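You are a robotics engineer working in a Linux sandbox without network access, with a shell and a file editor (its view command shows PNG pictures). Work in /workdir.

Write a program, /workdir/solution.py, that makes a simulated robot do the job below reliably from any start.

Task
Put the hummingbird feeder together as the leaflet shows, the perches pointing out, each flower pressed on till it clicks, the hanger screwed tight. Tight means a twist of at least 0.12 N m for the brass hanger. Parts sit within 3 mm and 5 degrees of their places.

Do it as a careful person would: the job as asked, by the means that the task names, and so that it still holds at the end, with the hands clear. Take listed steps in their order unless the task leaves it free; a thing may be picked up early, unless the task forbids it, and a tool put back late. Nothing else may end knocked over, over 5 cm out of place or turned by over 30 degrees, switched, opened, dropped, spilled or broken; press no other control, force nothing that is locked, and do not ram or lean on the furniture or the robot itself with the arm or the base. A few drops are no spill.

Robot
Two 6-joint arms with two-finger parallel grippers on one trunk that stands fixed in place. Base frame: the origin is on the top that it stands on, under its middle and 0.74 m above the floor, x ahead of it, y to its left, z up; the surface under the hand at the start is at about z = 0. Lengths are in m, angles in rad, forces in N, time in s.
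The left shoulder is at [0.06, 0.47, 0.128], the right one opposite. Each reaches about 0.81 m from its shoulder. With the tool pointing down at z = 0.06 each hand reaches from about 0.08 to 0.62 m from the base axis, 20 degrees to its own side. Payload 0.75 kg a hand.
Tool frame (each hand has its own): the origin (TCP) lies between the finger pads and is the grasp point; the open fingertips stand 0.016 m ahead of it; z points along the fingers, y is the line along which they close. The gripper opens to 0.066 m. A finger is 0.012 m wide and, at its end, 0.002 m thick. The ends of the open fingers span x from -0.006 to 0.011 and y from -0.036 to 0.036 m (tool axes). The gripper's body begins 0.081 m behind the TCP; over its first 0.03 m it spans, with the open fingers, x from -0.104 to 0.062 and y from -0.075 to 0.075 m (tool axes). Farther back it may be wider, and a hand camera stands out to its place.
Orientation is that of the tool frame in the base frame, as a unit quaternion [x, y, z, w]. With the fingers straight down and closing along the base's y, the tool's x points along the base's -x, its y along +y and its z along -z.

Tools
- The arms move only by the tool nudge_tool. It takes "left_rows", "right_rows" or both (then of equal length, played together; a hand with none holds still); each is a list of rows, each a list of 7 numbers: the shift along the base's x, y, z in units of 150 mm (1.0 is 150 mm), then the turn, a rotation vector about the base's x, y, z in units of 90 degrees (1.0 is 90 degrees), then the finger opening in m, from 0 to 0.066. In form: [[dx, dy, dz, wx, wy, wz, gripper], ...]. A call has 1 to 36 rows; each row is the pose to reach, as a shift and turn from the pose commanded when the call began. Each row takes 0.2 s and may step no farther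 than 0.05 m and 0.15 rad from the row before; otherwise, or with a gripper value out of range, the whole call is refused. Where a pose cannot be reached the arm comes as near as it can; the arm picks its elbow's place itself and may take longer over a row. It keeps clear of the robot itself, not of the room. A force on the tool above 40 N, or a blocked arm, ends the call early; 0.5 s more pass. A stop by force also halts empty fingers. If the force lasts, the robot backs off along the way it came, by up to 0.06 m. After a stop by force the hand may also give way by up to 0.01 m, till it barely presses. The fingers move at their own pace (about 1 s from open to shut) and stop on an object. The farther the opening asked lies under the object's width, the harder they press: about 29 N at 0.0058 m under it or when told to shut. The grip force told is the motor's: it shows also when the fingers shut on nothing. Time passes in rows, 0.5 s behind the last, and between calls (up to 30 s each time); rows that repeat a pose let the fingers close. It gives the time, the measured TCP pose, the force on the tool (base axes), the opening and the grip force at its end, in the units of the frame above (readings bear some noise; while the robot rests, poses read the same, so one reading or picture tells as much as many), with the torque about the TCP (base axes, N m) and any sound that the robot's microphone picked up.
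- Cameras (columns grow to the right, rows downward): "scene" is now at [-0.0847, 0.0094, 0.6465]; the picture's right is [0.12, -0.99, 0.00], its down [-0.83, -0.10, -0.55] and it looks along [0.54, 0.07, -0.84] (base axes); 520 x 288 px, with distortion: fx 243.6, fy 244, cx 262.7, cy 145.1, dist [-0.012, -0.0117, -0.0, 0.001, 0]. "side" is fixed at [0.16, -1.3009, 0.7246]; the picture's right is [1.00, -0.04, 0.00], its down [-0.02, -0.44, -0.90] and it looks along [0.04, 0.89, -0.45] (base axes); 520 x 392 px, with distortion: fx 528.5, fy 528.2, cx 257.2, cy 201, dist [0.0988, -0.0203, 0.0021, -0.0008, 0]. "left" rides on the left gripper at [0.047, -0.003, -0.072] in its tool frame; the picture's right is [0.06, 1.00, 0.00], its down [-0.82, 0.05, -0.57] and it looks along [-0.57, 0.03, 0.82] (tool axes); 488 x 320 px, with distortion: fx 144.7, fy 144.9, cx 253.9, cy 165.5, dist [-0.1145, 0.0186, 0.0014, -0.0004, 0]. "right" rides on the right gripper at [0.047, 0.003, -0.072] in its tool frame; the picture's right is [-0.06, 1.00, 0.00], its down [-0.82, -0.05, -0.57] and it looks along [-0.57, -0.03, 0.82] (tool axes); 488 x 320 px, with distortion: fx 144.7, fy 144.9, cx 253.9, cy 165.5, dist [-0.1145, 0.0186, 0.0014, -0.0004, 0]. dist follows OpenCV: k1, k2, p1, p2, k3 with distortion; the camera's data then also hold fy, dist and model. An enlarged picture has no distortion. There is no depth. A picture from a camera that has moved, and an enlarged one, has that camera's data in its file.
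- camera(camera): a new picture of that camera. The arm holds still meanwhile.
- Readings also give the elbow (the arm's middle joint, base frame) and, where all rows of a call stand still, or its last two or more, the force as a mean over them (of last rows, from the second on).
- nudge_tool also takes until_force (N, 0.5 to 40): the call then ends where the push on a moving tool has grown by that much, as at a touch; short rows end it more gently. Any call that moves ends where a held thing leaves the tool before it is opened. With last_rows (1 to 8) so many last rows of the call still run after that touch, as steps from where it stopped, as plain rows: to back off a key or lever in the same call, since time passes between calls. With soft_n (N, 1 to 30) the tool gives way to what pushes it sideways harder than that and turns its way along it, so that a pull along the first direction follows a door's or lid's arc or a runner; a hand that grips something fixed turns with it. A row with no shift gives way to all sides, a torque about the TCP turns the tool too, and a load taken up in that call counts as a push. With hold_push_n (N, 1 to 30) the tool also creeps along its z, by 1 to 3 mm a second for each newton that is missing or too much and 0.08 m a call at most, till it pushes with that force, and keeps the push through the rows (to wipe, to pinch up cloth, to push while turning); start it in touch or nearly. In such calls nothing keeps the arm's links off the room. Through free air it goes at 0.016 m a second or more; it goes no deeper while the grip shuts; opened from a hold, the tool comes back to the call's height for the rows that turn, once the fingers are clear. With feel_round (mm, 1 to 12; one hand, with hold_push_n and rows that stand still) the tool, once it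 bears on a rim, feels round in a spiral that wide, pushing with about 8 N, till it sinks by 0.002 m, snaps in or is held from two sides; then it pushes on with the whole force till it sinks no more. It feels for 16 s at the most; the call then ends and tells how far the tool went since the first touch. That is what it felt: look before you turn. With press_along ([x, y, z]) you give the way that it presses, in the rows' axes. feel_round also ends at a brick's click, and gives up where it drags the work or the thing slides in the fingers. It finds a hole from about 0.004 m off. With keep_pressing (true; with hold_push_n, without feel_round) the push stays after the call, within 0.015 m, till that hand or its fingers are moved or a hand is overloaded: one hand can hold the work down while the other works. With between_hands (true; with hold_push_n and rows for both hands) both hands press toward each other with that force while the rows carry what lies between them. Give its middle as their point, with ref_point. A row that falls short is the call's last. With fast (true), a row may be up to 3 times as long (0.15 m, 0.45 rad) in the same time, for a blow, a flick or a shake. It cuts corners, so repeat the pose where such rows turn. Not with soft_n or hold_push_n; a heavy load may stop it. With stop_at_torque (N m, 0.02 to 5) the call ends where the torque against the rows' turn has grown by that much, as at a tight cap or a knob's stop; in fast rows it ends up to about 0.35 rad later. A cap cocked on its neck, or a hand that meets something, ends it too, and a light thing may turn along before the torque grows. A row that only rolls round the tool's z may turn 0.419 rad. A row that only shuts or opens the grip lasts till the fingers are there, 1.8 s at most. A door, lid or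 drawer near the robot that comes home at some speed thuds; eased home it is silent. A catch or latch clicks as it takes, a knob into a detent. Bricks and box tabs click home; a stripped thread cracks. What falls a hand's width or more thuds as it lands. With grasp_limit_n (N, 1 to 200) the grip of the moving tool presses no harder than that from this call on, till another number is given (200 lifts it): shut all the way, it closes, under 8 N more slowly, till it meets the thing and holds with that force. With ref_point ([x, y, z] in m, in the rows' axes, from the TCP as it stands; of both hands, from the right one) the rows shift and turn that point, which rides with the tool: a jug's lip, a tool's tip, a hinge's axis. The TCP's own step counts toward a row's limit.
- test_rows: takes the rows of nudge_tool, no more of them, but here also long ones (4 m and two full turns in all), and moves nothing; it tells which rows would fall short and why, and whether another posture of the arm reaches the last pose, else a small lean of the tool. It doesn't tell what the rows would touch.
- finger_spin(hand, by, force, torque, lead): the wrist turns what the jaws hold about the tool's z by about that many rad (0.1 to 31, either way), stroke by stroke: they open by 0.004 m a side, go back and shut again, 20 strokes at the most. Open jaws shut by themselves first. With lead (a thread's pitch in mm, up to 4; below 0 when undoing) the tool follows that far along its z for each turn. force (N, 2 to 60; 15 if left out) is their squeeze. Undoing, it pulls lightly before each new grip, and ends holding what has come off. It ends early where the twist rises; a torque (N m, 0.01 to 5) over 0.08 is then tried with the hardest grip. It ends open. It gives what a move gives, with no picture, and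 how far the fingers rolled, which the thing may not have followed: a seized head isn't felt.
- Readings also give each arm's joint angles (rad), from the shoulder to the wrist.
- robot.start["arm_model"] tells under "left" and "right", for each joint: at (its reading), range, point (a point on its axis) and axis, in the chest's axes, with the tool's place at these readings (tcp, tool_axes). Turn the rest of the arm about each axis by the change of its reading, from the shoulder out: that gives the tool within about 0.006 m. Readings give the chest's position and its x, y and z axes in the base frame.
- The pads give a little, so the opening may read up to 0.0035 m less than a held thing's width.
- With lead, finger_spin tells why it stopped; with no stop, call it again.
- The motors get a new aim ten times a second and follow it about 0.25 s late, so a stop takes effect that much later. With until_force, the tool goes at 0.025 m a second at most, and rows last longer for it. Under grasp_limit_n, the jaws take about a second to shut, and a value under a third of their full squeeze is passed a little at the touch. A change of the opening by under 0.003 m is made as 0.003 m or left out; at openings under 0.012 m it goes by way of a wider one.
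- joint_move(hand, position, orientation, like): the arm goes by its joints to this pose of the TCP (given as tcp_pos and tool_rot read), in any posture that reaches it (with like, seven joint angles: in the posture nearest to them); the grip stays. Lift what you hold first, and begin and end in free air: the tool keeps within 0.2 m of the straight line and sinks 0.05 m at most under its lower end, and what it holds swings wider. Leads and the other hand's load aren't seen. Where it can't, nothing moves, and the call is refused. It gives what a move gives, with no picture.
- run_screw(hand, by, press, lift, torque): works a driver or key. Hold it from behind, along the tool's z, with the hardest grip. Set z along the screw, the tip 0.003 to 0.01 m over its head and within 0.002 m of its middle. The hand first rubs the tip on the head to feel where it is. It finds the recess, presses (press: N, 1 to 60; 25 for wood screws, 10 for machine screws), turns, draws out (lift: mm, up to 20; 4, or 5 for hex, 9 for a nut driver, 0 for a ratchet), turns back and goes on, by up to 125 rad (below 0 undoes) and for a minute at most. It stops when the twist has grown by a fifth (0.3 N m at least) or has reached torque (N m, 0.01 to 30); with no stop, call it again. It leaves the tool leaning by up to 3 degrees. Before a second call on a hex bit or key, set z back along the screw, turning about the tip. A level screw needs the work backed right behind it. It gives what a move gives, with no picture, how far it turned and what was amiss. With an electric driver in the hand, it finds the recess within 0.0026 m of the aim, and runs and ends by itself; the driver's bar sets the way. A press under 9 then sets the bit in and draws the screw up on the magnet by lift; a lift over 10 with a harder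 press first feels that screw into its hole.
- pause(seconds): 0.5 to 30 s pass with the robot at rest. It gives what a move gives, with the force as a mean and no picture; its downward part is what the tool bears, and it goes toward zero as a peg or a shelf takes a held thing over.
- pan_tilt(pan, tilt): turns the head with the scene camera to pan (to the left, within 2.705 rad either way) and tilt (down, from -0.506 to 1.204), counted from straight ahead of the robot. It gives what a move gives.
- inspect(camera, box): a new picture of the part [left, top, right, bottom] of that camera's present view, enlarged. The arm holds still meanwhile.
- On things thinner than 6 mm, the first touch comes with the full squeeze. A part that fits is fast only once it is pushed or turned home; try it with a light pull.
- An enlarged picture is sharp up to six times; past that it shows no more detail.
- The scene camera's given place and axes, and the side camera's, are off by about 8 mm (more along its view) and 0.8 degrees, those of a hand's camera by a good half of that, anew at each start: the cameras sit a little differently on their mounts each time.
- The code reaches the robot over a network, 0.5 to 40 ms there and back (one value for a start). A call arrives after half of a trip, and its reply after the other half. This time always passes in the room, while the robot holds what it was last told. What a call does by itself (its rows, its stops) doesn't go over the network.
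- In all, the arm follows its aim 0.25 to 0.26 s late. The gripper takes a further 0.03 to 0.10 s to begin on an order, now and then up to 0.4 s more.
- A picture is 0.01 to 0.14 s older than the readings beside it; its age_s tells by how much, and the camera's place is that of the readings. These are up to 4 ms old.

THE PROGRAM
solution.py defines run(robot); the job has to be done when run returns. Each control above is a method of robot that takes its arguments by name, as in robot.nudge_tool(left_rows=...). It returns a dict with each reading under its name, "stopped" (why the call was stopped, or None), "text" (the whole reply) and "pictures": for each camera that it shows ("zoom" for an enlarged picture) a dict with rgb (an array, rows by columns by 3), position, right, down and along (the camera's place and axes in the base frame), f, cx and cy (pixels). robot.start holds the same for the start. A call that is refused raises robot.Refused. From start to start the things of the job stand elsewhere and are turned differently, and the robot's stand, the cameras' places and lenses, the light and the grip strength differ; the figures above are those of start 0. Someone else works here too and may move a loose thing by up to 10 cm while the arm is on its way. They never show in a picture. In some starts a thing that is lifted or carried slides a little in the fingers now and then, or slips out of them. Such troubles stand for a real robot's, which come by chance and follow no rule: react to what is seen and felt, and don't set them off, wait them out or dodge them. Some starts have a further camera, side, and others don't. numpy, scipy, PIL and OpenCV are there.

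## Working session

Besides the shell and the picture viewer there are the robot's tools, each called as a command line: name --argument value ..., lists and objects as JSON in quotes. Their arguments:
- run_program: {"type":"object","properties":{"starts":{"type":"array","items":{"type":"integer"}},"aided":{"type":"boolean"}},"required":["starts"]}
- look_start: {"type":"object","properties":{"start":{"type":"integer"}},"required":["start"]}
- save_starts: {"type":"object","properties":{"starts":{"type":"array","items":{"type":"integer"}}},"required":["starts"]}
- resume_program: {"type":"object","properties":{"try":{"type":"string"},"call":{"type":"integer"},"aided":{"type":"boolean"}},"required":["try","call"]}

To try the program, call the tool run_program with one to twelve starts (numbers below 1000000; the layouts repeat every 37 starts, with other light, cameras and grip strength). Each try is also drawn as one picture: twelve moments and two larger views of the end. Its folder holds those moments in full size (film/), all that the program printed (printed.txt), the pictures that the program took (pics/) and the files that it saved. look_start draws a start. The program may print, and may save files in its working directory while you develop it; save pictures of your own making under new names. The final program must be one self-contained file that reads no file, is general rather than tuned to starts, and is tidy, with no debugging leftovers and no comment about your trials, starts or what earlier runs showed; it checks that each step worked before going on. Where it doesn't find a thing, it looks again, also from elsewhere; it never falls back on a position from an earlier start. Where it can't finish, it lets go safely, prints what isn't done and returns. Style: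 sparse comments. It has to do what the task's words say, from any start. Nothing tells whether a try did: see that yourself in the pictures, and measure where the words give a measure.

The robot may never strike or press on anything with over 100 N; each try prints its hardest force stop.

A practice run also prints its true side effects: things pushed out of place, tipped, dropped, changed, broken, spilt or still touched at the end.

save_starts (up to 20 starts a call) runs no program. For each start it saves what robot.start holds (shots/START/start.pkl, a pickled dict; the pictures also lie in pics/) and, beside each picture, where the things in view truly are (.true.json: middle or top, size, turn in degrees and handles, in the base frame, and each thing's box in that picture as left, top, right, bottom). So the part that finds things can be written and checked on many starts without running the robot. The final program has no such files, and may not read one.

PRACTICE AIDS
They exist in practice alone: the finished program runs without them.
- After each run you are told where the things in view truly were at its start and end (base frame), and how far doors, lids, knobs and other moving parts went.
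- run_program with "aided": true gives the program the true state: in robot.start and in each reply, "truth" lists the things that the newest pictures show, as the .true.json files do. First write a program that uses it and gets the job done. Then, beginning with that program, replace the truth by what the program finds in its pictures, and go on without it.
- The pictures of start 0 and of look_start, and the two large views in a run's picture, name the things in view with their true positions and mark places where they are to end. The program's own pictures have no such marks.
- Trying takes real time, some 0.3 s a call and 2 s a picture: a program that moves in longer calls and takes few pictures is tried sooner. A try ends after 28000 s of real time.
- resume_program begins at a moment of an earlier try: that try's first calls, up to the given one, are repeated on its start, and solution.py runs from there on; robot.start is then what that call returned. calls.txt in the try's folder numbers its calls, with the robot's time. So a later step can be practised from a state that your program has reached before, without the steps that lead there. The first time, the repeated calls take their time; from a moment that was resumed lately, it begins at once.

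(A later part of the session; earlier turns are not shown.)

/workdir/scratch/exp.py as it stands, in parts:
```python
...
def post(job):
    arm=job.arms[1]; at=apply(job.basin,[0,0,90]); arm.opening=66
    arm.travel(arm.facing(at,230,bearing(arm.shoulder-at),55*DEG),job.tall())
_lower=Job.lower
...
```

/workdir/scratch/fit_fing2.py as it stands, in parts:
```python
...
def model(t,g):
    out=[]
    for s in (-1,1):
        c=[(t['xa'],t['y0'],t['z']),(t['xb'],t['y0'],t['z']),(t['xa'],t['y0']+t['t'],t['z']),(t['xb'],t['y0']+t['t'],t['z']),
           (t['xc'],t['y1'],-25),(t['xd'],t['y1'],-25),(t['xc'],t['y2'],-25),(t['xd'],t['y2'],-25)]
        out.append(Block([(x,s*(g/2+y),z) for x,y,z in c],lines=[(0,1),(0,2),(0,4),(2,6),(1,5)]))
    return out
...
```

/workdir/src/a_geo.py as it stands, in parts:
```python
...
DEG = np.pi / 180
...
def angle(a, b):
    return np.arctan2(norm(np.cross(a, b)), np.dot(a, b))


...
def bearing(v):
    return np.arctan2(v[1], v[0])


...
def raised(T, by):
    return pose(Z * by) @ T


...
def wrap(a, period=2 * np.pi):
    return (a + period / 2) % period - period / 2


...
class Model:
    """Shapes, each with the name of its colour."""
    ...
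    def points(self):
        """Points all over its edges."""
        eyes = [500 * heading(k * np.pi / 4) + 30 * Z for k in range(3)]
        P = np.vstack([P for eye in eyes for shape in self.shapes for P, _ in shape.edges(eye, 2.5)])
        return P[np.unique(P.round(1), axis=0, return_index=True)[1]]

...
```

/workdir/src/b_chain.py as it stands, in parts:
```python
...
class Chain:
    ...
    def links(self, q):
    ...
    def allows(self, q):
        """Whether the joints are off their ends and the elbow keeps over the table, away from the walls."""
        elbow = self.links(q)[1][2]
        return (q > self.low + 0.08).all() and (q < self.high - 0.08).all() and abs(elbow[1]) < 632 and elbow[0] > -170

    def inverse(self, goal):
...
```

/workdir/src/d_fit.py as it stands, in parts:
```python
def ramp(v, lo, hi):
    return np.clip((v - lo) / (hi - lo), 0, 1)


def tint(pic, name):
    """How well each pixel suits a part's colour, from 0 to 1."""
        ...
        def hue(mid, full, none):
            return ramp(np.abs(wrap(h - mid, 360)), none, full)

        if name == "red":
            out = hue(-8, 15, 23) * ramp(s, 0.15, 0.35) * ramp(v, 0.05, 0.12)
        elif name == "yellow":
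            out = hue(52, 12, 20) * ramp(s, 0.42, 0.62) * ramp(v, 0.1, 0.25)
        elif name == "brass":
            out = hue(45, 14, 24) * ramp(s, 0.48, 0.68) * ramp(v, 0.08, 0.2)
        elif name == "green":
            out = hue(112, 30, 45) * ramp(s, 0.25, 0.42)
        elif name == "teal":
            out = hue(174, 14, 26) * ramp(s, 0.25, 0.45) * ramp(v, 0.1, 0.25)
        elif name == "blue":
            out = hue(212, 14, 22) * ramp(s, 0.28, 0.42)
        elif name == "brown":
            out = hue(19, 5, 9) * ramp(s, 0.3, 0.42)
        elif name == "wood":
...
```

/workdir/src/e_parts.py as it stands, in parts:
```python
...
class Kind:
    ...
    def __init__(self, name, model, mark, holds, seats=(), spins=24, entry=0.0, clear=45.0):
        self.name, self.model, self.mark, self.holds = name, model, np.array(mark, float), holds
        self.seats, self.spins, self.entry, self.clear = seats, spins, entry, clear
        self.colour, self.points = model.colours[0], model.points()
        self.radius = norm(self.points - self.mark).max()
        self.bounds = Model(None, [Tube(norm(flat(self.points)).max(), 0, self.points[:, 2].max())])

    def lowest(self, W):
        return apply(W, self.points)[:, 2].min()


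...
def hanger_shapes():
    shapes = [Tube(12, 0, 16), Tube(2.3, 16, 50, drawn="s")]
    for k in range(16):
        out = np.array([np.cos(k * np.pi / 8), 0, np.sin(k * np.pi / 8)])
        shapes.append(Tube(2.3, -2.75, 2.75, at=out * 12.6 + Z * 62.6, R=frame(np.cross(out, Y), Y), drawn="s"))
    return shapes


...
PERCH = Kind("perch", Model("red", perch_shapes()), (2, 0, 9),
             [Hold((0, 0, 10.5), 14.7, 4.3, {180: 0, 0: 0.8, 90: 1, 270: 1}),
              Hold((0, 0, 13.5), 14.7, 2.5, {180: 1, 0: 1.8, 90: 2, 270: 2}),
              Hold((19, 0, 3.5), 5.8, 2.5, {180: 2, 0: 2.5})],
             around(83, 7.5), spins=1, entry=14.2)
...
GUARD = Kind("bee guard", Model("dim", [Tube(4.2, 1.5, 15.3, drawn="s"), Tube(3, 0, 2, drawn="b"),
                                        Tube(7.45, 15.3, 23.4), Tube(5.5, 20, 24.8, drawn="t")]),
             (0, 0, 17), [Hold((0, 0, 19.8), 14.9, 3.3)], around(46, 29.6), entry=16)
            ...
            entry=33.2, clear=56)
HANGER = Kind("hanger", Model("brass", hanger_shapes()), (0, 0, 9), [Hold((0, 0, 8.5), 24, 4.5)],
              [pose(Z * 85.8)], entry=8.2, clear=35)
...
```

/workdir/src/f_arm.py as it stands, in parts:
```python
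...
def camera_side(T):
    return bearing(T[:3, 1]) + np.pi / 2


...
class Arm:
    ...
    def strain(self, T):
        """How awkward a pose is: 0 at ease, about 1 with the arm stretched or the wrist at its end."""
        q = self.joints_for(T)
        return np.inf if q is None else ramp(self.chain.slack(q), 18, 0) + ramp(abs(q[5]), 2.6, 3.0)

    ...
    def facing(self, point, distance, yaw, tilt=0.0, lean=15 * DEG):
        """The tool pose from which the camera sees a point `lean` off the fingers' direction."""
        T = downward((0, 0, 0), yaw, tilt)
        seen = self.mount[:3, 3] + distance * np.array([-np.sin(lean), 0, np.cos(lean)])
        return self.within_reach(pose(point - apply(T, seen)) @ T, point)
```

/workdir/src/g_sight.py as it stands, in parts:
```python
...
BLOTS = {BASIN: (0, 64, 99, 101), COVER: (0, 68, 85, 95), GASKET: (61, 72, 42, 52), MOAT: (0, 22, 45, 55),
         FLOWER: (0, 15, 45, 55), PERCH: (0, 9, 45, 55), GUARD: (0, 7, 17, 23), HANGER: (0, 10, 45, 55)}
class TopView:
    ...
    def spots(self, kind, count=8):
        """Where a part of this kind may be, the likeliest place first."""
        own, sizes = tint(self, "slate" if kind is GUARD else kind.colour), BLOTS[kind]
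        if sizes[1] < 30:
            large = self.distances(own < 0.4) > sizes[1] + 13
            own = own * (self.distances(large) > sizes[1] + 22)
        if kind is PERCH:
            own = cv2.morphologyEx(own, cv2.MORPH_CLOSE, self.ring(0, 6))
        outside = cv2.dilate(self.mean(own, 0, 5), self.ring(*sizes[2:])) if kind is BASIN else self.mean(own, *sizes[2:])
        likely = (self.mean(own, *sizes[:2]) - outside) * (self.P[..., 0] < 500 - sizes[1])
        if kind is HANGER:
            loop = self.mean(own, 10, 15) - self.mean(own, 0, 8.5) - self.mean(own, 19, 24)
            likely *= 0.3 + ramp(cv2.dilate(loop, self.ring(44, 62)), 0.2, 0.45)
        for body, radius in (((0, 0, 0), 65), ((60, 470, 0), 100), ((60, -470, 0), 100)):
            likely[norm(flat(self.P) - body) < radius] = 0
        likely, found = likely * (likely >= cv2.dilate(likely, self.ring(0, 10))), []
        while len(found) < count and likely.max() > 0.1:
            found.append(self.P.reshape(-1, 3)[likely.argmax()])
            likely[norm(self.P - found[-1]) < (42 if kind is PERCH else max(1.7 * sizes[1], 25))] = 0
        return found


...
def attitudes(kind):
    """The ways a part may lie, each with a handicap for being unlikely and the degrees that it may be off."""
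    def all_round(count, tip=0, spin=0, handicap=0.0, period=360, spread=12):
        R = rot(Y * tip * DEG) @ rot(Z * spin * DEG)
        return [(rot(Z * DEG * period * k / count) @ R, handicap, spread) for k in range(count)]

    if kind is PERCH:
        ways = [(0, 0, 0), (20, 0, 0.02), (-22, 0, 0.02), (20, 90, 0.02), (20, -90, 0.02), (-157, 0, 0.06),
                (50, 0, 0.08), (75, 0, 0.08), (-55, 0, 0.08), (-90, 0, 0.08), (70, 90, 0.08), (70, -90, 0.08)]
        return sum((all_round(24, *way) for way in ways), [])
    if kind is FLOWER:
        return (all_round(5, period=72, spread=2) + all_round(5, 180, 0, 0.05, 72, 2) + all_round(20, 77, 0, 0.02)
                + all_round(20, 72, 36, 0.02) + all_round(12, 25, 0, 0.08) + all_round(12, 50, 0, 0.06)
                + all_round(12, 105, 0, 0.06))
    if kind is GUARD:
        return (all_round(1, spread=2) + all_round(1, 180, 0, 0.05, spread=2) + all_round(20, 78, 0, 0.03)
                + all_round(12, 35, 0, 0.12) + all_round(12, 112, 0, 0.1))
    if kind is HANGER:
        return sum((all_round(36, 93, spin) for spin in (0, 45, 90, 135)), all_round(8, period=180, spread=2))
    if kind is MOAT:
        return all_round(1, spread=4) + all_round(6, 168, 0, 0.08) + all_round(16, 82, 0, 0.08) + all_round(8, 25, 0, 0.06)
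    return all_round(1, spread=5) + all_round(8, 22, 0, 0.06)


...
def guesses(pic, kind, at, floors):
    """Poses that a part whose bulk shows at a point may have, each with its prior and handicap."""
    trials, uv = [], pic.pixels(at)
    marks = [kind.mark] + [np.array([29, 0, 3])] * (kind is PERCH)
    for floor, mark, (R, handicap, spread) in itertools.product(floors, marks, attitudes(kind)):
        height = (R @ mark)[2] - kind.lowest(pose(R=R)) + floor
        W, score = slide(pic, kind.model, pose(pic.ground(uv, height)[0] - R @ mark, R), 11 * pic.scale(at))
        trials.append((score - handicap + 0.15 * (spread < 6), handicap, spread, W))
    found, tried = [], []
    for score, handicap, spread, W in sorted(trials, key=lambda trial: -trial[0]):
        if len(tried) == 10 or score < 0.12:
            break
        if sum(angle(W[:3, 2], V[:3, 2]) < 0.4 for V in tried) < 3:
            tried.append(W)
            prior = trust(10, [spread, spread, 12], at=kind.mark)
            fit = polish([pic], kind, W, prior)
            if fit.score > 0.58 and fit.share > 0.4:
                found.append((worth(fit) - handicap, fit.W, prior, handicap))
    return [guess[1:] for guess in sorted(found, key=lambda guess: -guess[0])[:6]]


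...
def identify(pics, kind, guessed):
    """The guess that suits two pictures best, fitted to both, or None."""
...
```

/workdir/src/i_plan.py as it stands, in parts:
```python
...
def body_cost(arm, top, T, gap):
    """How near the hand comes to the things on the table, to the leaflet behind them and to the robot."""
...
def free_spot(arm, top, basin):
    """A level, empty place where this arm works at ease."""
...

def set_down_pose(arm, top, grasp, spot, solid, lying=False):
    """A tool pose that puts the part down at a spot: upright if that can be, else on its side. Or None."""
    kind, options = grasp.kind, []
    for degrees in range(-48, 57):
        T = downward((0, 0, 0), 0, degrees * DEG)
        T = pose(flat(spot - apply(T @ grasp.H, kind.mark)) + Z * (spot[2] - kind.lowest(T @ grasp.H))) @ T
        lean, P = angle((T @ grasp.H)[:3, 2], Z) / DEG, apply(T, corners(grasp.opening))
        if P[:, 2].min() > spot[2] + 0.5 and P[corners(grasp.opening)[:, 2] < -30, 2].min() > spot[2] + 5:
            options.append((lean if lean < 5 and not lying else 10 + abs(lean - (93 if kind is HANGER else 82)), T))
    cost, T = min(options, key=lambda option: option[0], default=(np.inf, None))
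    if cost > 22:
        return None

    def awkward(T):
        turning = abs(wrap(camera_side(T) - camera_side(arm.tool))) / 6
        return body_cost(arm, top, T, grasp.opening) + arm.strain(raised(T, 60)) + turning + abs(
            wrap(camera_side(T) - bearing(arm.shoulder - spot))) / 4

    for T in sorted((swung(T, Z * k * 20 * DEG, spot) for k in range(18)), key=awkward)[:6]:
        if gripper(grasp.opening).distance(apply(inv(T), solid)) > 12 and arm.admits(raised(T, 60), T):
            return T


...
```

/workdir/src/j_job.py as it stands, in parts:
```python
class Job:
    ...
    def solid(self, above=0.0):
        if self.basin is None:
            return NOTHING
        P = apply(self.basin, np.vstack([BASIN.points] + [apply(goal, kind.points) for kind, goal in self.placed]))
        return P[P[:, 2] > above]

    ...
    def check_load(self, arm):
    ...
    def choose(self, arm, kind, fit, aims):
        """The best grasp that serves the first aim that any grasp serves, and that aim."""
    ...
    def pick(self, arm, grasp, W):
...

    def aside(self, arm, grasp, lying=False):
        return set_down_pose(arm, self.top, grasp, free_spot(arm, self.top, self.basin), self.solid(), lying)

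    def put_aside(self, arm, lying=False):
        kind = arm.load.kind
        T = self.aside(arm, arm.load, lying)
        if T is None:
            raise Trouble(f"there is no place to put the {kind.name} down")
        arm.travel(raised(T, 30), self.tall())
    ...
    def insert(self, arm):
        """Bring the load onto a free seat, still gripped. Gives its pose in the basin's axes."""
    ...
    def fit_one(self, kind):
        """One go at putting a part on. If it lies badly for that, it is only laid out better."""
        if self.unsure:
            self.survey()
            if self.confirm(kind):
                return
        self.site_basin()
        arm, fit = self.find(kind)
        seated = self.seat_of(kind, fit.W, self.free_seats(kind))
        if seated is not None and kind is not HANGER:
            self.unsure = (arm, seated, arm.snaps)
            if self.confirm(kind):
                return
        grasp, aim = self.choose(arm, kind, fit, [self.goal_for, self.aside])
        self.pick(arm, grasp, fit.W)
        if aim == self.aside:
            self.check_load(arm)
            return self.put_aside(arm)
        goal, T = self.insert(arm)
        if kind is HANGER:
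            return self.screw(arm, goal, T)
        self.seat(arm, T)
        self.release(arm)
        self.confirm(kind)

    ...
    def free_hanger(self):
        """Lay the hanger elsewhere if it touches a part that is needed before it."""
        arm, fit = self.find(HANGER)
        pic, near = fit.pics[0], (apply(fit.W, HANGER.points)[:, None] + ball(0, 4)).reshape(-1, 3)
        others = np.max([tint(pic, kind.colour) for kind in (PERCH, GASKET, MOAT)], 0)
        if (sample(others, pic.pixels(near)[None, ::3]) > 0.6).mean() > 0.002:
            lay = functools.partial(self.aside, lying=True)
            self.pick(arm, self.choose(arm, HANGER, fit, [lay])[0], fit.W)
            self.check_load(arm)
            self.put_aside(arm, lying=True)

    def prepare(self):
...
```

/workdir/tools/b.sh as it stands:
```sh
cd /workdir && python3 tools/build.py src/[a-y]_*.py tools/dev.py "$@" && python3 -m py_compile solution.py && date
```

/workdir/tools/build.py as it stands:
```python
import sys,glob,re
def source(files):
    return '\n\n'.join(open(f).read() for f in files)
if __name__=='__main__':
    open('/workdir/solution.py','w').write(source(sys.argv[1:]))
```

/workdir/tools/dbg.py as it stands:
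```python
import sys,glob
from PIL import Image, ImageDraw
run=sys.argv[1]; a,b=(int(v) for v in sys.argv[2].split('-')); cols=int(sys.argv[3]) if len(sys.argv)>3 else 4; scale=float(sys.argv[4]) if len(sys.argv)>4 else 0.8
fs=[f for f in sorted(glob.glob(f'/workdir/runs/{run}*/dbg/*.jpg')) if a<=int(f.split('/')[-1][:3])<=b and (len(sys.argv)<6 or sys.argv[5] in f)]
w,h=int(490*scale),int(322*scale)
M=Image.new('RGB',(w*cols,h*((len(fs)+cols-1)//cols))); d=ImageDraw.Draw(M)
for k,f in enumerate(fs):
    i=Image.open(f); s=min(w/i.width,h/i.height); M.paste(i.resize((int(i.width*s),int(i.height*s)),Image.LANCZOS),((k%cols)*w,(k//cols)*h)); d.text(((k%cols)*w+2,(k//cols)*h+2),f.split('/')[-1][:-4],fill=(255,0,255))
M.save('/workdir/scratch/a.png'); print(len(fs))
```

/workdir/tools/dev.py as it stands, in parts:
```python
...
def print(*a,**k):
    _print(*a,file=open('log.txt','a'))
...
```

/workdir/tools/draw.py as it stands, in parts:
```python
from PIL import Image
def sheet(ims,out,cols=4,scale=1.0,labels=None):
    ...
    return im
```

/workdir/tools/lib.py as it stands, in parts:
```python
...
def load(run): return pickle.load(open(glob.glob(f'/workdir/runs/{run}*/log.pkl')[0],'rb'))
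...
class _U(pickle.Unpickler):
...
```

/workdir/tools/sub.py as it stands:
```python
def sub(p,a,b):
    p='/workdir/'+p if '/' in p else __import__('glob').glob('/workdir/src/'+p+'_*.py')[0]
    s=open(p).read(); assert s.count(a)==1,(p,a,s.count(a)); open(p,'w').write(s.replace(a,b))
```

View /workdir/scratch/a.png

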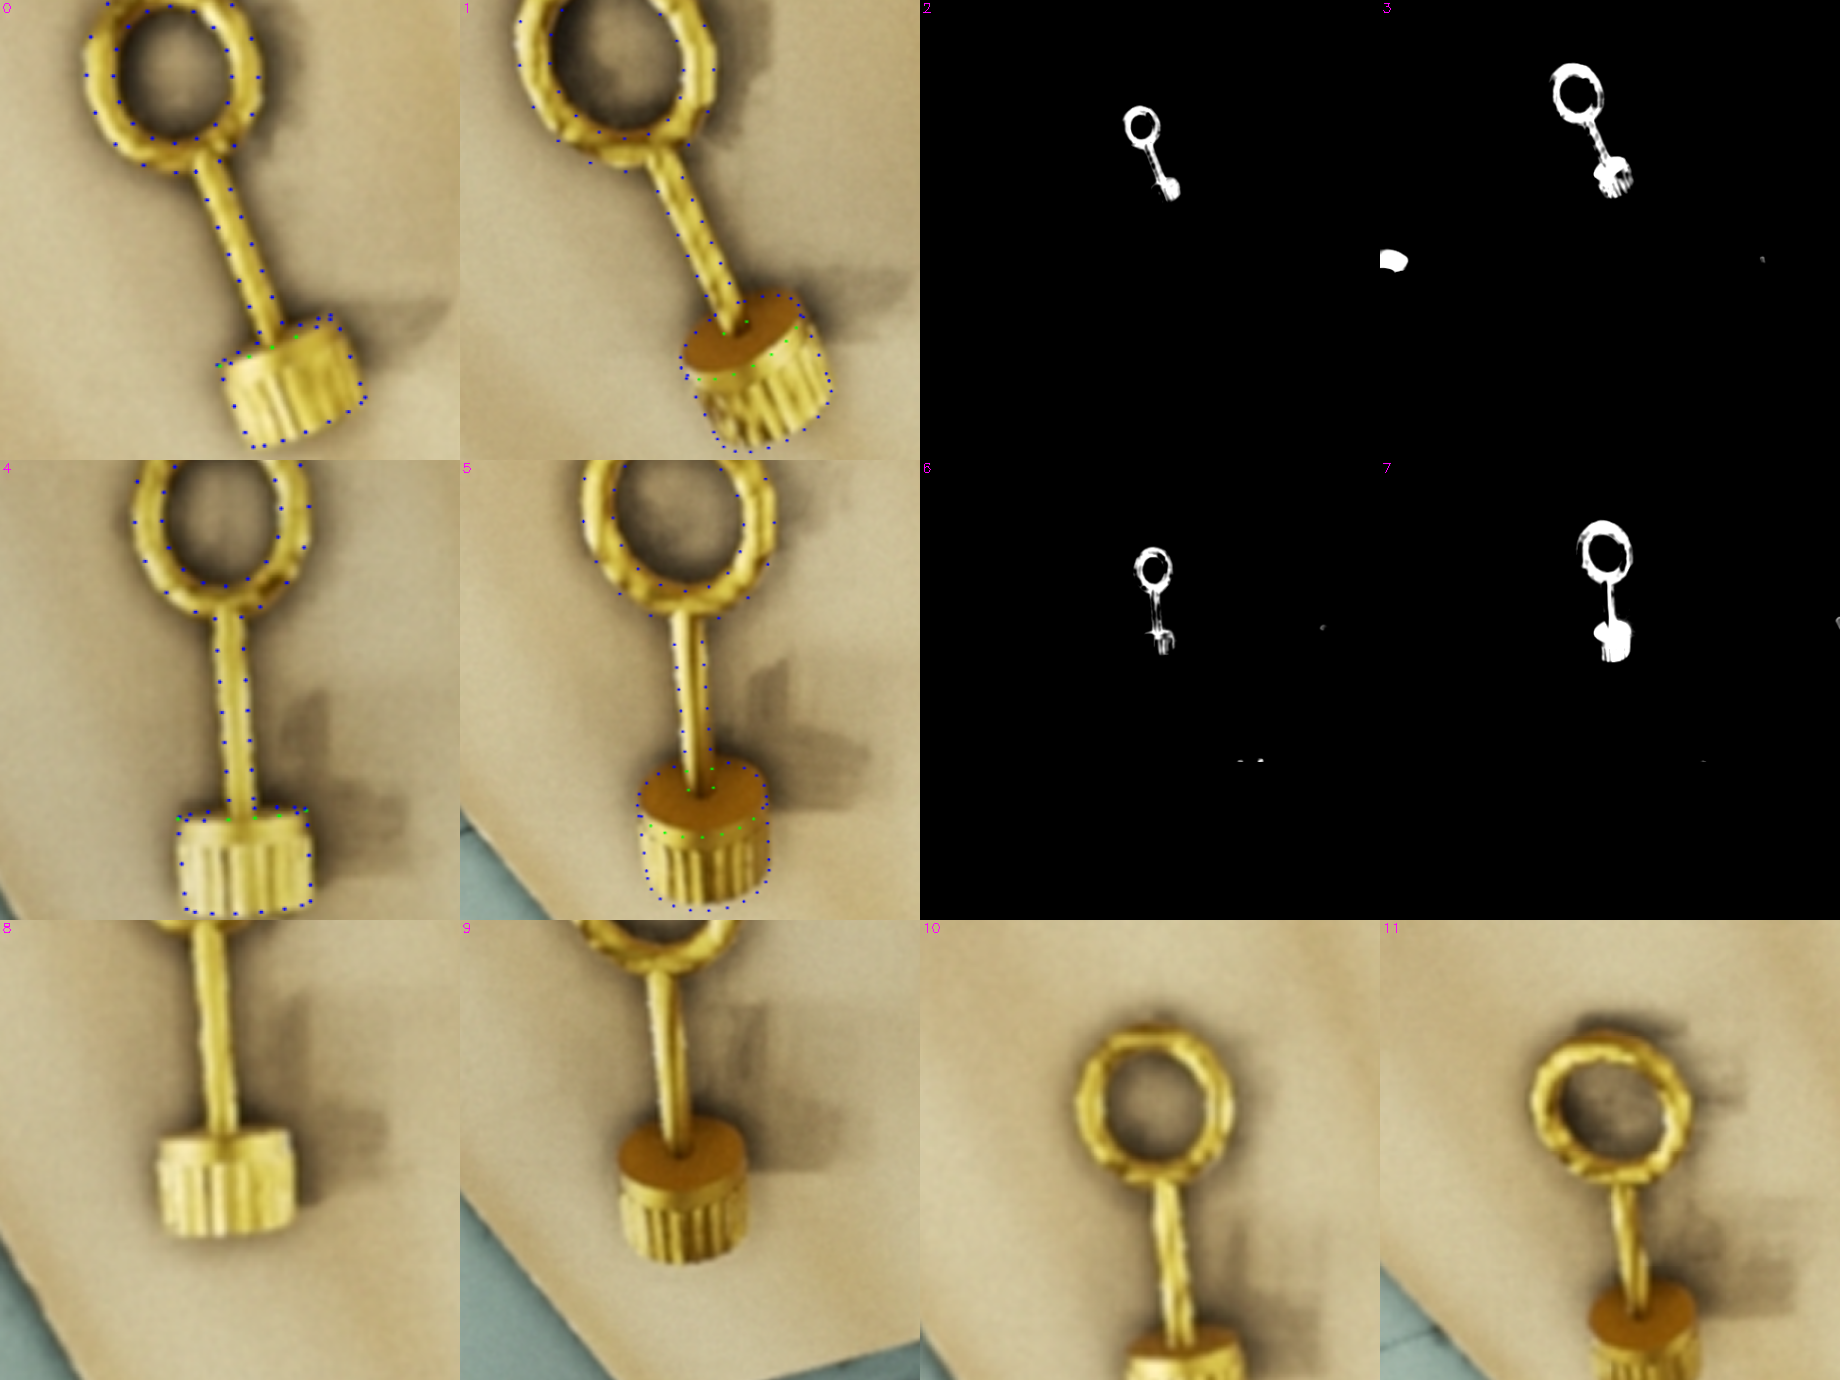

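```bash
cd /workdir && python3 - <<'E'
import sys; sys.path.insert(0,'tools')
from sub import sub
sub('d','''        elif name == "green":''','''        elif name == "gilt":
            out = hue(45, 16, 30) * (ramp(s, 0.35, 0.7) / 2 + ramp(pic.smooth[..., 1] - pic.smooth[..., 2], 20, 130) * 1.3)
        elif name == "green":''')
sub('e','Model("brass", hanger_shapes()), (0, 0, 9)','Model("gilt", hanger_shapes()), (0, 0, 9)')
sub('e','''        self.colour, self.points = model.colours[0], model.points()
''','''        self.colour, self.points = dict(dim="slate", gilt="brass").get(model.colours[0], model.colours[0]), model.points()
''')
sub('g','own, sizes = tint(self, "slate" if kind is GUARD else kind.colour), BLOTS[kind]','own, sizes = tint(self, kind.colour), BLOTS[kind]')
sub('g','''marks = [kind.mark] + [np.array([29, 0, 3])] * (kind is PERCH)''','''marks = [kind.mark] + {PERCH: [29 * X + 3 * Z], HANGER: [54 * Z]}.get(kind, [])''')
sub('i','''def set_down_pose(arm, top, grasp, spot, solid, lying=False):
    """A tool pose that puts the part down at a spot: upright if that can be, else on its side. Or None."""
    kind, options = grasp.kind, []
    for degrees in range(-48, 57):''','''def set_down_pose(arm, top, grasp, spot, solid, upright):
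    """A tool pose that puts the part down at a spot, upright or on its side with its top toward the arm. Or None."""
    kind, options = grasp.kind, []
    wanted = 0 if upright else 99 if kind is HANGER else 80
    for degrees in range(-48, 57):''')
sub('i','''            options.append((lean if lean < 5 and not lying else 10 + abs(lean - (93 if kind is HANGER else 82)), T))
    cost, T = min(options, key=lambda option: option[0], default=(np.inf, None))
    if cost > 22:
        return None
''','''            options.append((abs(lean - wanted), T))
    off, T = min(options, key=lambda option: option[0], default=(np.inf, None))
    if off > (4 if upright and kind is GUARD else 11):
        return None
''')
sub('i','''        return body_cost(arm, top, T, grasp.opening) + arm.strain(raised(T, 60)) + turning + abs(
            wrap(camera_side(T) - bearing(arm.shoulder - spot))) / 4
''','''        facing = camera_side(T) if upright else bearing((T @ grasp.H)[:, 2])
        astray = abs(wrap(facing - bearing(arm.shoulder - spot))) * (0.25 if upright else 2)
        return body_cost(arm, top, T, grasp.opening) + arm.strain(raised(T, 60)) + turning + astray
''')
sub('g','all_round(36, 93, spin)','all_round(36, 98, spin)')
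sub('j','''    def aside(self, arm, grasp, lying=False):
        return set_down_pose(arm, self.top, grasp, free_spot(arm, self.top, self.basin), self.solid(), lying)

    def put_aside(self, arm, lying=False):
        kind = arm.load.kind
        T = self.aside(arm, arm.load, lying)
        if T is None:
''','''    def standing(self, arm, grasp, upright=True):
        return set_down_pose(arm, self.top, grasp, free_spot(arm, self.top, self.basin), self.solid(), upright)

    def lying(self, arm, grasp):
        return self.standing(arm, grasp, False)

    def put_aside(self, arm, aims):
        kind = arm.load.kind
        T = next((T for T in (aim(arm, arm.load) for aim in aims) if T is not None), None)
        if T is None:
''')
sub('j','''[self.goal_for, self.aside])
        self.pick(arm, grasp, fit.W)
        if aim == self.aside:
            self.check_load(arm)
            return self.put_aside(arm)
''','''[self.goal_for, self.standing, self.lying])
        self.pick(arm, grasp, fit.W)
        if aim != self.goal_for:
            self.check_load(arm)
            return self.put_aside(arm, [self.standing, self.lying])
''')
sub('j','''                    self.put_aside(arm)
''','''                    self.put_aside(arm, [self.standing, self.lying])
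''')
sub('j','''            lay = functools.partial(self.aside, lying=True)
            self.pick(arm, self.choose(arm, HANGER, fit, [lay])[0], fit.W)
            self.check_load(arm)
            self.put_aside(arm, lying=True)
''','''            self.pick(arm, self.choose(arm, HANGER, fit, [self.lying])[0], fit.W)
            self.check_load(arm)
            self.put_aside(arm, [self.lying])
''')
E
cat > scratch/reid.py <<'E'
exec(open('/workdir/tools/lib.py').read())
for f in sorted(sum((glob.glob(f'/workdir/runs/{r}*/dbg/*_id.pkl') for r in sys.argv[2:]),[])):
    pic,other,kind,(at,floors),t=_U(open(f,'rb')).load()
    if sys.argv[1] not in kind.name: continue
    for p in (pic,other): p.smooth=cv2.GaussianBlur(p.rgb.astype(np.float32),(0,0),0.7)
    fit=identify([pic,other],kind,guesses(pic,kind,at,floors))
    print(f[14:-7],fit and ('%.2f/%.2f tilt %.0f low %.1f'%(fit.score,fit.inner,angle(fit.W[:3,2],Z)/DEG,kind.lowest(fit.W))))
E
OMP_NUM_THREADS=1 python3 scratch/reid.py hanger 026 027; OMP_NUM_THREADS=1 python3 scratch/bench.py hanger v
```

```text
026_start1/dbg/035 0.96/0.53 tilt 100 low 9.8
026_start17/dbg/024 0.98/0.19 tilt 99 low 8.7
026_start2/dbg/026 0.96/0.67 tilt 1 low 5.5
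026_start4/dbg/026 0.96/0.48 tilt 99 low 11.5
027_start1/dbg/004 0.95/0.73 tilt 100 low 10.0
027_start1/dbg/008 0.95/0.52 tilt 99 low 10.2
027_start1/dbg/012 0.97/0.56 tilt 99 low 10.8
027_start1/dbg/017 0.91/0.85 tilt 98 low 10.1
027_start1/dbg/021 0.96/0.51 tilt 99 low 10.1
027_start1/dbg/025 0.96/0.70 tilt 99 low 10.2
027_start1/dbg/029 0.97/0.62 tilt 99 low 10.5
027_start1/dbg/033 0.93/0.56 tilt 99 low 10.5
027_start1/dbg/035 0.94/0.68 tilt 99 low 10.7
027_start1/dbg/039 0.91/0.94 tilt 99 low 9.5
027_start1/dbg/041 0.94/0.97 tilt 98 low 10.3
027_start1/dbg/045 0.94/0.71 tilt 99 low 10.1
start1 24 hanger score 0.95/0.54 d [0. 0. 0.] dtilt 0 tilt 100 low 10.0 true tilt None 2.0s
start10 35 hanger score 0.97/0.63 d [0. 0. 0.] dtilt 0 tilt 90 low 2.6 true tilt None 2.0s
start15 34 hanger NONE true tilt None 1.5s
start17 23 hanger score 0.98/0.12 d [0. 0. 0.] dtilt 0 tilt 99 low 9.6 true tilt None 2.0s
start18 21 hanger score 0.92/0.52 d [0. 0. 0.] dtilt 0 tilt 89 low 0.4 true tilt None 2.0s
start3 31 hanger score 0.97/0.54 d [0. 0. 0.] dtilt 0 tilt 99 low 12.0 true tilt None 2.0s
start9 21 hanger score 0.98/0.54 d [0. 0. 0.] dtilt 0 tilt 99 low 11.3 true tilt None 2.0s
hanger 6 / 7 mean [0. 0. 0.] sd [0. 0. 0.] time 1.9 score 0.96
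```

```bash
cd /workdir && python3 tools/dbg.py 026_start2 25-26 2 1.6; grep hanger runs/026_start2/log.txt; sh tools/b.sh scratch/exp.py
```

```text
2
[  91   108] identify hanger #25 #26 score 0.90/0.67 share 1.00 [433.8 438.1   6.1] tilt 1@8 yaw 89
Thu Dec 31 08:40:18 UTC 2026
```

View /workdir/scratch/a.png

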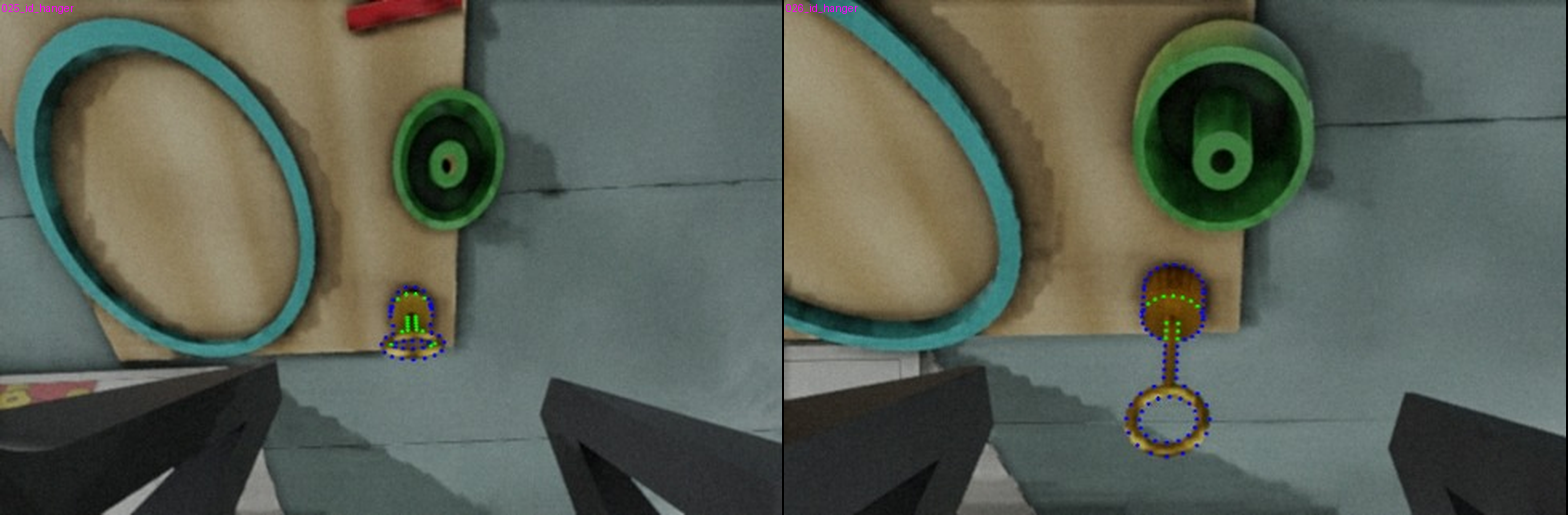

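resume_program --try "026_start1" --call 715 --aided true

```text
start 1: the program crashed; ended at 1100 s after 200 calls; force stops 0; side effects: none; picture: runs/028_start1/film.png
truly, at the start (base frame, m): nectar basin middle [0.256, 0.094, 0.047], turned 124.0 degrees; feeder perch middle [0.16, 0.312, 0.017], turned -167.0 degrees; feeder perch middle [0.193, 0.383, 0.018], turned 90.0 degrees; feeder perch middle [0.268, 0.293, 0.018], turned 90.0 degrees; feeder perch middle [0.273, 0.449, 0.018], turned 161.0 degrees; basin gasket middle [0.391, 0.314, 0.015], turned -90.0 degrees; feeder cover middle [0.386, -0.254, 0.027], turned 172.0 degrees; bee guard middle [0.463, -0.132, 0.023], turned 164.0 degrees; bee guard middle [0.236, -0.107, 0.023], turned 102.0 degrees; bee guard middle [0.271, -0.137, 0.023], turned 82.0 degrees; bee guard middle [0.396, -0.023, 0.013], turned -23.0 degrees; ant moat middle [0.355, 0.432, 0.023], turned -90.0 degrees; feeder flower middle [0.096, -0.017, 0.011], turned 113.0 degrees; feeder flower middle [0.136, -0.059, 0.014], turned -108.0 degrees; feeder flower middle [0.248, -0.29, 0.014], turned 7.0 degrees; feeder flower middle [0.114, -0.248, 0.011], turned 178.0 degrees
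truly, at the end (base frame, m): nectar basin middle [0.227, 0.087, 0.047], turned 102.0 degrees; feeder perch middle [0.308, 0.034, 0.016], turned -33.0 degrees; feeder perch middle [0.174, 0.007, 0.016], turned -123.0 degrees; feeder perch middle [0.147, 0.14, 0.016], turned 147.0 degrees; feeder perch middle [0.28, 0.168, 0.016], turned 57.0 degrees; feeder cover middle [0.227, 0.087, 0.044], turned -168.0 degrees; bee guard middle [0.266, 0.062, 0.042], turned -177.0 degrees; bee guard middle [0.253, 0.125, 0.042], turned -96.0 degrees; bee guard middle [0.19, 0.113, 0.042], turned -177.0 degrees; bee guard middle [0.203, 0.049, 0.042], turned 98.0 degrees; ant moat middle [0.227, 0.086, 0.073], turned -91.0 degrees; feeder flower middle [0.202, 0.049, 0.048], turned 27.0 degrees; feeder flower middle [0.189, 0.113, 0.048], turned 176.0 degrees; feeder flower middle [0.266, 0.062, 0.048], turned -94.0 degrees; feeder flower middle [0.253, 0.126, 0.048], turned -92.0 degrees; brass hanger middle [0.387, 0.297, 0.049], turned -42.0 degrees
[ 762   908]    SHORT it fell short wanted [127.2  -6.7 215.9   0.4   7.5  -5.1] q [128.5  -6.3 217.6 -24.    6.9  20.2] slack 224
Trying again: the right arm was stopped: it fell short
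No hanger sits well on the seat.
[ 808   966]    SHORT it fell short wanted [127.2  -6.8 215.9   0.4   7.6  -5.1] q [127.7  -7.5 218.  -20.8   7.   16.7] slack 233
Trying again: the right arm was stopped: it fell short
No hanger sits well on the seat.
[ 851  1020]    SHORT it fell short wanted [127.2  -6.8 216.1   0.4   7.5  -5.1] q [128.5  -8.  218.6 -28.7   7.3  24.3] slack 232
Trying again: the right arm was stopped: it fell short
No hanger sits well on the seat.
[ 896  1076]    SHORT it fell short wanted [127.2  -6.8 215.9   0.4   7.6  -5.1] q [128.4  -7.7 218.3 -25.6   7.3  21.8] slack 232
Trying again: the right arm was stopped: it fell short
No hanger sits well on the seat.
too many troubles
```

```bash
cd /workdir && grep -v "feeder #" runs/028_start1/log.txt | cut -c1-200 | sed -n 2,32p; python3 - <<'E'
import sys; sys.path.insert(0,'tools')
from sub import sub
sub('b','''        """Whether the joints are off their ends and the elbow keeps over the table, away from the walls."""
        elbow = self.links(q)[1][2]
        return (q > self.low + 0.08).all() and (q < self.high - 0.08).all() and abs(elbow[1]) < 632 and elbow[0] > -170
''','''        """Whether the joints are off their ends, the wrist is bent and the elbow keeps over the table."""
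        elbow, inside = self.links(q)[1][2], (q > self.low + 0.08).all() and (q < self.high - 0.08).all()
        return inside and q[4] > 0.25 and abs(elbow[1]) < 632 and elbow[0] > -170
''')
sub('scratch/exp.py','arm.facing(at,230,bearing(arm.shoulder-at),55*DEG)','arm.facing(at,250,bearing(arm.shoulder-at)+np.pi/2*0,30*DEG,35*DEG)')
E
sh tools/b.sh scratch/exp.py
```

```text
[ 720   850] survey #2
[ 724   857] identify hanger #3 #4 score 0.95/0.56 share 1.00 [281.4 348.6  25.4] tilt 100@176 yaw -94 TRUE [241. 349.  18.] [0.0, 0.037] 99
[ 726   860]   grasp left standing width 24 pitch 48 tilt 54 side 179 skew [0. 0. 0.] tests 1
[ 729   862]   follow hanger #5 score 0.91/0.70 share 1.00 [ 0.2 -1.  -0.8 -1.5 -0.8  0.6]
[ 736   870]   picked gap 23.5 force 27.1
[ 737   870]   held #6 score 0.95/0.82 share 1.00 hold moved [ 1.1  0.1 -0.7] [-1.4  0.2  1.4]
[ 746   883]   set down [381.1 397.2   9.7] tilt 1@136 yaw 5
[ 750   890] identify hanger #7 #8 score 0.93/0.74 share 1.00 [381.4 396.7   8.1] tilt 1@-7 yaw -174 TRUE [379. 395.  49.] [0.01, 0.088] 0
[ 750   890]   grasp left goal_for width 24 pitch 0 tilt 1 side 173 skew [0. 0. 0.] tests 3
[ 752   893]   follow hanger #9 score 0.89/0.68 share 1.00 [ 0.1  0.1  0.2 -0.  -0.1  1.5]
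[ 757   899]   picked gap 23.5 force 27.5
[ 757   899]   vantage [25.  -0.9 35. ] tilt 1 side 178 at [232.4  89.7 105.4]
[ 759   902]   held #10 score 0.86/0.81 share 0.94 hold moved [-0.1 -0.1 -0.7] [0.3 0.9 0.8]
[ 762   908]    SHORT it fell short wanted [127.2  -6.7 215.9   0.4   7.5  -5.1] q [128.5  -6.3 217.6 -24.    6.9  20.2] slack 224
Trying again: the right arm was stopped: it fell short
[ 771   920]   set down [380.3 395.9   8.7] tilt 0@161 yaw -168
[ 780   929] survey #13
[ 782   933]   follow hanger #15 score 0.30/0.35 share 1.00 [ 7.9  6.8 -0.3 -0.8  1.5 -0.6]
No hanger sits well on the seat.
[ 782   933]   confirm hanger False real 96
[ 790   940] survey #17
[ 794   946] identify hanger #18 #19 score 0.94/0.73 share 1.00 [369.3 397.4   9.6] tilt 1@3 yaw 146 TRUE [367. 396.  49.] [0.01, 0.088] 0
[ 794   946]   grasp left goal_for width 24 pitch 0 tilt 1 side 168 skew [0. 0. 0.] tests 3
[ 796   949]   follow hanger #20 score 0.88/0.67 share 1.00 [-0.6 -0.5  0.1 -0.6  0.5  0. ]
[ 803   957]   picked gap 23.8 force 26.9
[ 803   957]   vantage [24.5 -4.9 35. ] tilt 1 side 169 at [232.9  88.3 104.8]
[ 805   960]   held #21 score 0.95/0.59 share 0.95 hold moved [ 1.  -0.4 -0.5] [ 0.7  0.8 -0.3]
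[ 808   966]    SHORT it fell short wanted [127.2  -6.8 215.9   0.4   7.6  -5.1] q [127.7  -7.5 218.  -20.8   7.   16.7] slack 233
Trying again: the right arm was stopped: it fell short
[ 816   976]   set down [390.5 299.9  10.2] tilt 1@76 yaw 138
[ 825   985] survey #24
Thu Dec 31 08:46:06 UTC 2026
```

resume_program --try "026_start1" --call 715 --aided true

```text
start 1: the program ran to its end; ended at 1254 s after 82 calls; force stops 0; side effects: hum hanger is still touched; picture: runs/029_start1/film.png
truly, at the start (base frame, m): nectar basin middle [0.256, 0.094, 0.047], turned 124.0 degrees; feeder perch middle [0.16, 0.312, 0.017], turned -167.0 degrees; feeder perch middle [0.193, 0.383, 0.018], turned 90.0 degrees; feeder perch middle [0.268, 0.293, 0.018], turned 90.0 degrees; feeder perch middle [0.273, 0.449, 0.018], turned 161.0 degrees; basin gasket middle [0.391, 0.314, 0.015], turned -90.0 degrees; feeder cover middle [0.386, -0.254, 0.027], turned 172.0 degrees; bee guard middle [0.463, -0.132, 0.023], turned 164.0 degrees; bee guard middle [0.236, -0.107, 0.023], turned 102.0 degrees; bee guard middle [0.271, -0.137, 0.023], turned 82.0 degrees; bee guard middle [0.396, -0.023, 0.013], turned -23.0 degrees; ant moat middle [0.355, 0.432, 0.023], turned -90.0 degrees; feeder flower middle [0.096, -0.017, 0.011], turned 113.0 degrees; feeder flower middle [0.136, -0.059, 0.014], turned -108.0 degrees; feeder flower middle [0.248, -0.29, 0.014], turned 7.0 degrees; feeder flower middle [0.114, -0.248, 0.011], turned 178.0 degrees
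truly, at the end (base frame, m): nectar basin middle [0.243, 0.09, 0.047], turned 10.0 degrees; feeder perch middle [0.187, 0.012, 0.016], turned -132.0 degrees; feeder perch middle [0.164, 0.145, 0.016], turned 144.0 degrees; feeder perch middle [0.298, 0.169, 0.016], turned 56.0 degrees; feeder perch middle [0.322, 0.034, 0.016], turned -39.0 degrees; feeder cover middle [0.243, 0.09, 0.043], turned 101.0 degrees; bee guard middle [0.281, 0.063, 0.042], turned 155.0 degrees; bee guard middle [0.205, 0.116, 0.042], turned 16.0 degrees; ant moat middle [0.243, 0.09, 0.073], turned 176.0 degrees; feeder flower middle [0.205, 0.116, 0.048], turned -64.0 degrees; feeder flower middle [0.269, 0.128, 0.048], turned 85.0 degrees; feeder flower middle [0.217, 0.052, 0.048], turned 175.0 degrees; feeder flower middle [0.281, 0.064, 0.048], turned 177.0 degrees; brass hanger middle [0.243, 0.09, 0.124], turned 55.0 degrees; hummingbird feeder parts board middle [0.315, -0.15, 0.014], turned -90.0 degrees; hummingbird feeder parts board middle [0.315, 0.35, 0.01], turned -90.0 degrees
[ 773   915] CHECKPOINT on rod call 773 t 915.4
```

```bash
cd /workdir && sed -n '/vantage/,$p' runs/029_start1/log.txt | cut -c1-420; python3 tools/dbg.py 029 10-30 4 0.9
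```

```text
[ 753   895]   vantage [24.7 -4.1 35. ] tilt 1 side 171 at [231.8  89.6 105. ]
[ 755   898]   held #10 score 0.93/0.55 share 0.95 hold moved [ 1.4 -0.2 -1.3] [ 0.2  0.7 -0.5]
[ 756   898]   feeder #11 score 0.86/0.88 share 0.66 [ 0.2 -0.3 -0.2  0.4 -0.1 -0.1]
[ 765   908] hover [ 0.2  0.2 11.7] #12
[ 766   909]   z 8 [-0.1 -0.4  9. ] [ 0.  -1.1  1.8]
[ 767   910]   z 6 [ 0.1 -0.7  7.8] [-0.2 -0.4  3.6]
[ 768   911]   z 4 [-0.2 -0.5  7.4] [1.2 0.4 8.1]
[ 769   912]   z 2 [-1.1  0.7  4.1] [ 0.6 -0.1  8.7]
[ 770   913]   z 0 [-1.1  0.6  4.1] [-0.7 -0.4 11.1]
[ 771   914]   z -2 [-1.   0.6  4. ] [-1.5  0.6 14.1]
[ 772   914] #13
[ 773   915] CHECKPOINT on rod call 773 t 915.4
[ 774   967]    >> finger_spin fingers rolled: 6.283
[ 774   967]    >> finger_spin strokes: 6
[ 775   967] spin [0.2 1.  2.7] [ 0.2  0.7 -0.1] [0.06, -0.04, 0.05] -2.142 58.0 None #14
[ 775   967] t: 967.0
left_tcp_pos: [0.2295, 0.0915, 0.1083]
left_tool_rot: [0.998, -0.056, -0.029, -0.003]
left_contact_force: [0.2, 0.7, -0.1]
left_mean force: [-0.62, 0.63, 0.33]
left_torque: [0.06, -0.04, 0.05]
left_finger_gap: 0.058
left_finger_force: 0.0
left_joint angles: [1.127, 0.265, 0.0, 1.625, 0.051, 1.283, -2.142]
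left_elbow: [0.1182, 0.3469, 0.4018]
right_tcp_pos: [0.1862, -0.0444, 0.1529]
right_tool_rot: [-0.593, 0.761, 0.15, 0.216]
right_contact_force: [0.1, -0.6, 1.1]
right_mean force: [-0.27, -0.15, -0.08]
right_torque: [0.0, -0.03, -0.04]
right_finger_gap: 0.0658
right_finger_force: 0.0
right_joint angles: [1.286, 0.003, 0.0, 1.915, -0.012, 0.693, -0.031]
right_elbow: [0.077, -0.4121, 0.428]
chest position: [-0.0, 0.0, 0.1281]
chest axes: [[1.0, 0.0, 0.0], [0.0, 1.0, 0.0], [0.0, 0.0, 1.0]]
head pan, tilt: [0.0, 1.052]
fingers rolled: 6.283
strokes: 6
[ 776   967] [([0.232, 0.088, 0.047], 92.0)]
[ 777  1010]    >> finger_spin fingers rolled: 6.283
[ 777  1010]    >> finger_spin strokes: 4
[ 778  1010] spin [ 1.5  2.1 -2.5] [-1.3  2.  -1.3] [-0.1, 0.0, 0.12] -2.152 57.7 None #15
[ 779  1010] [([0.232, 0.088, 0.047], 90.0)]
[ 780  1044]    >> finger_spin fingers rolled: 6.283
[ 780  1044]    >> finger_spin strokes: 3
[ 781  1044] spin [ 1.   2.  -3.2] [ 1.2 -1.   0.1] [-0.06, 0.04, 0.07] -2.131 57.7 None #16
[ 782  1044] [([0.232, 0.088, 0.047], 90.0)]
[ 783  1072]    >> finger_spin fingers rolled: 6.283
[ 783  1072]    >> finger_spin strokes: 3
[ 784  1072] spin [ 1.8  2.2 -4.1] [-0.3  0.6 -0.5] [-0.07, -0.01, 0.0] -2.108 37.8 None #17
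[ 785  1072] [([0.233, 0.088, 0.047], 86.0)]
[ 786  1138]    >> finger_spin fingers rolled: 1.553
[ 786  1138]    >> finger_spin strokes: 4
[ 786  1138]    >> finger_spin stopped: it turns too hard, or the strokes slip, at about 0.31 N m
[ 787  1138] spin [ 5.1 -1.6 -5.9] [ 2.8 -2.3  1.4] [0.06, -0.02, -0.08] 0.175 65.8 it turns too hard, or the strokes slip, at about 0.31 N m #18
[ 788  1138] [([0.234, 0.082, 0.047], 70.0)]
[ 789  1202]    >> finger_spin fingers rolled: 1.222
[ 789  1202]    >> finger_spin strokes: 3
[ 790  1202] spin [-7.5 -7.1 -2.1] [ 1.1 -3.5  0.5] [-0.01, 0.04, 0.03] 1.637 66.10000000000001 None #19
[ 791  1202] [([0.237, 0.085, 0.047], 69.0)]
[ 792  1234]    >> finger_spin fingers rolled: 0.75
[ 792  1234]    >> finger_spin strokes: 2
[ 792  1234]    >> finger_spin stopped: the grip shut on nothing
[ 793  1234] spin [-3.6 -6.4 -3.8] [ 0.  -2.1  2.5] [0.19, -0.2, 0.21] 1.939 9.799999999999999 the grip shut on nothing #20
[ 794  1234] [([0.239, 0.092, 0.047], 41.0)]
[ 795  1254]    >> finger_spin fingers rolled: 0.227
[ 795  1254]    >> finger_spin strokes: 2
[ 795  1254]    >> finger_spin stopped: the grip shut on nothing
[ 796  1254] spin [ -4.6 -10.4  -3.5] [-0.3 -2.2  1.7] [0.04, 0.03, 0.07] 1.724 0.0 the grip shut on nothing #21
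[ 797  1254] [([0.243, 0.09, 0.047], 10.0)]
12
```

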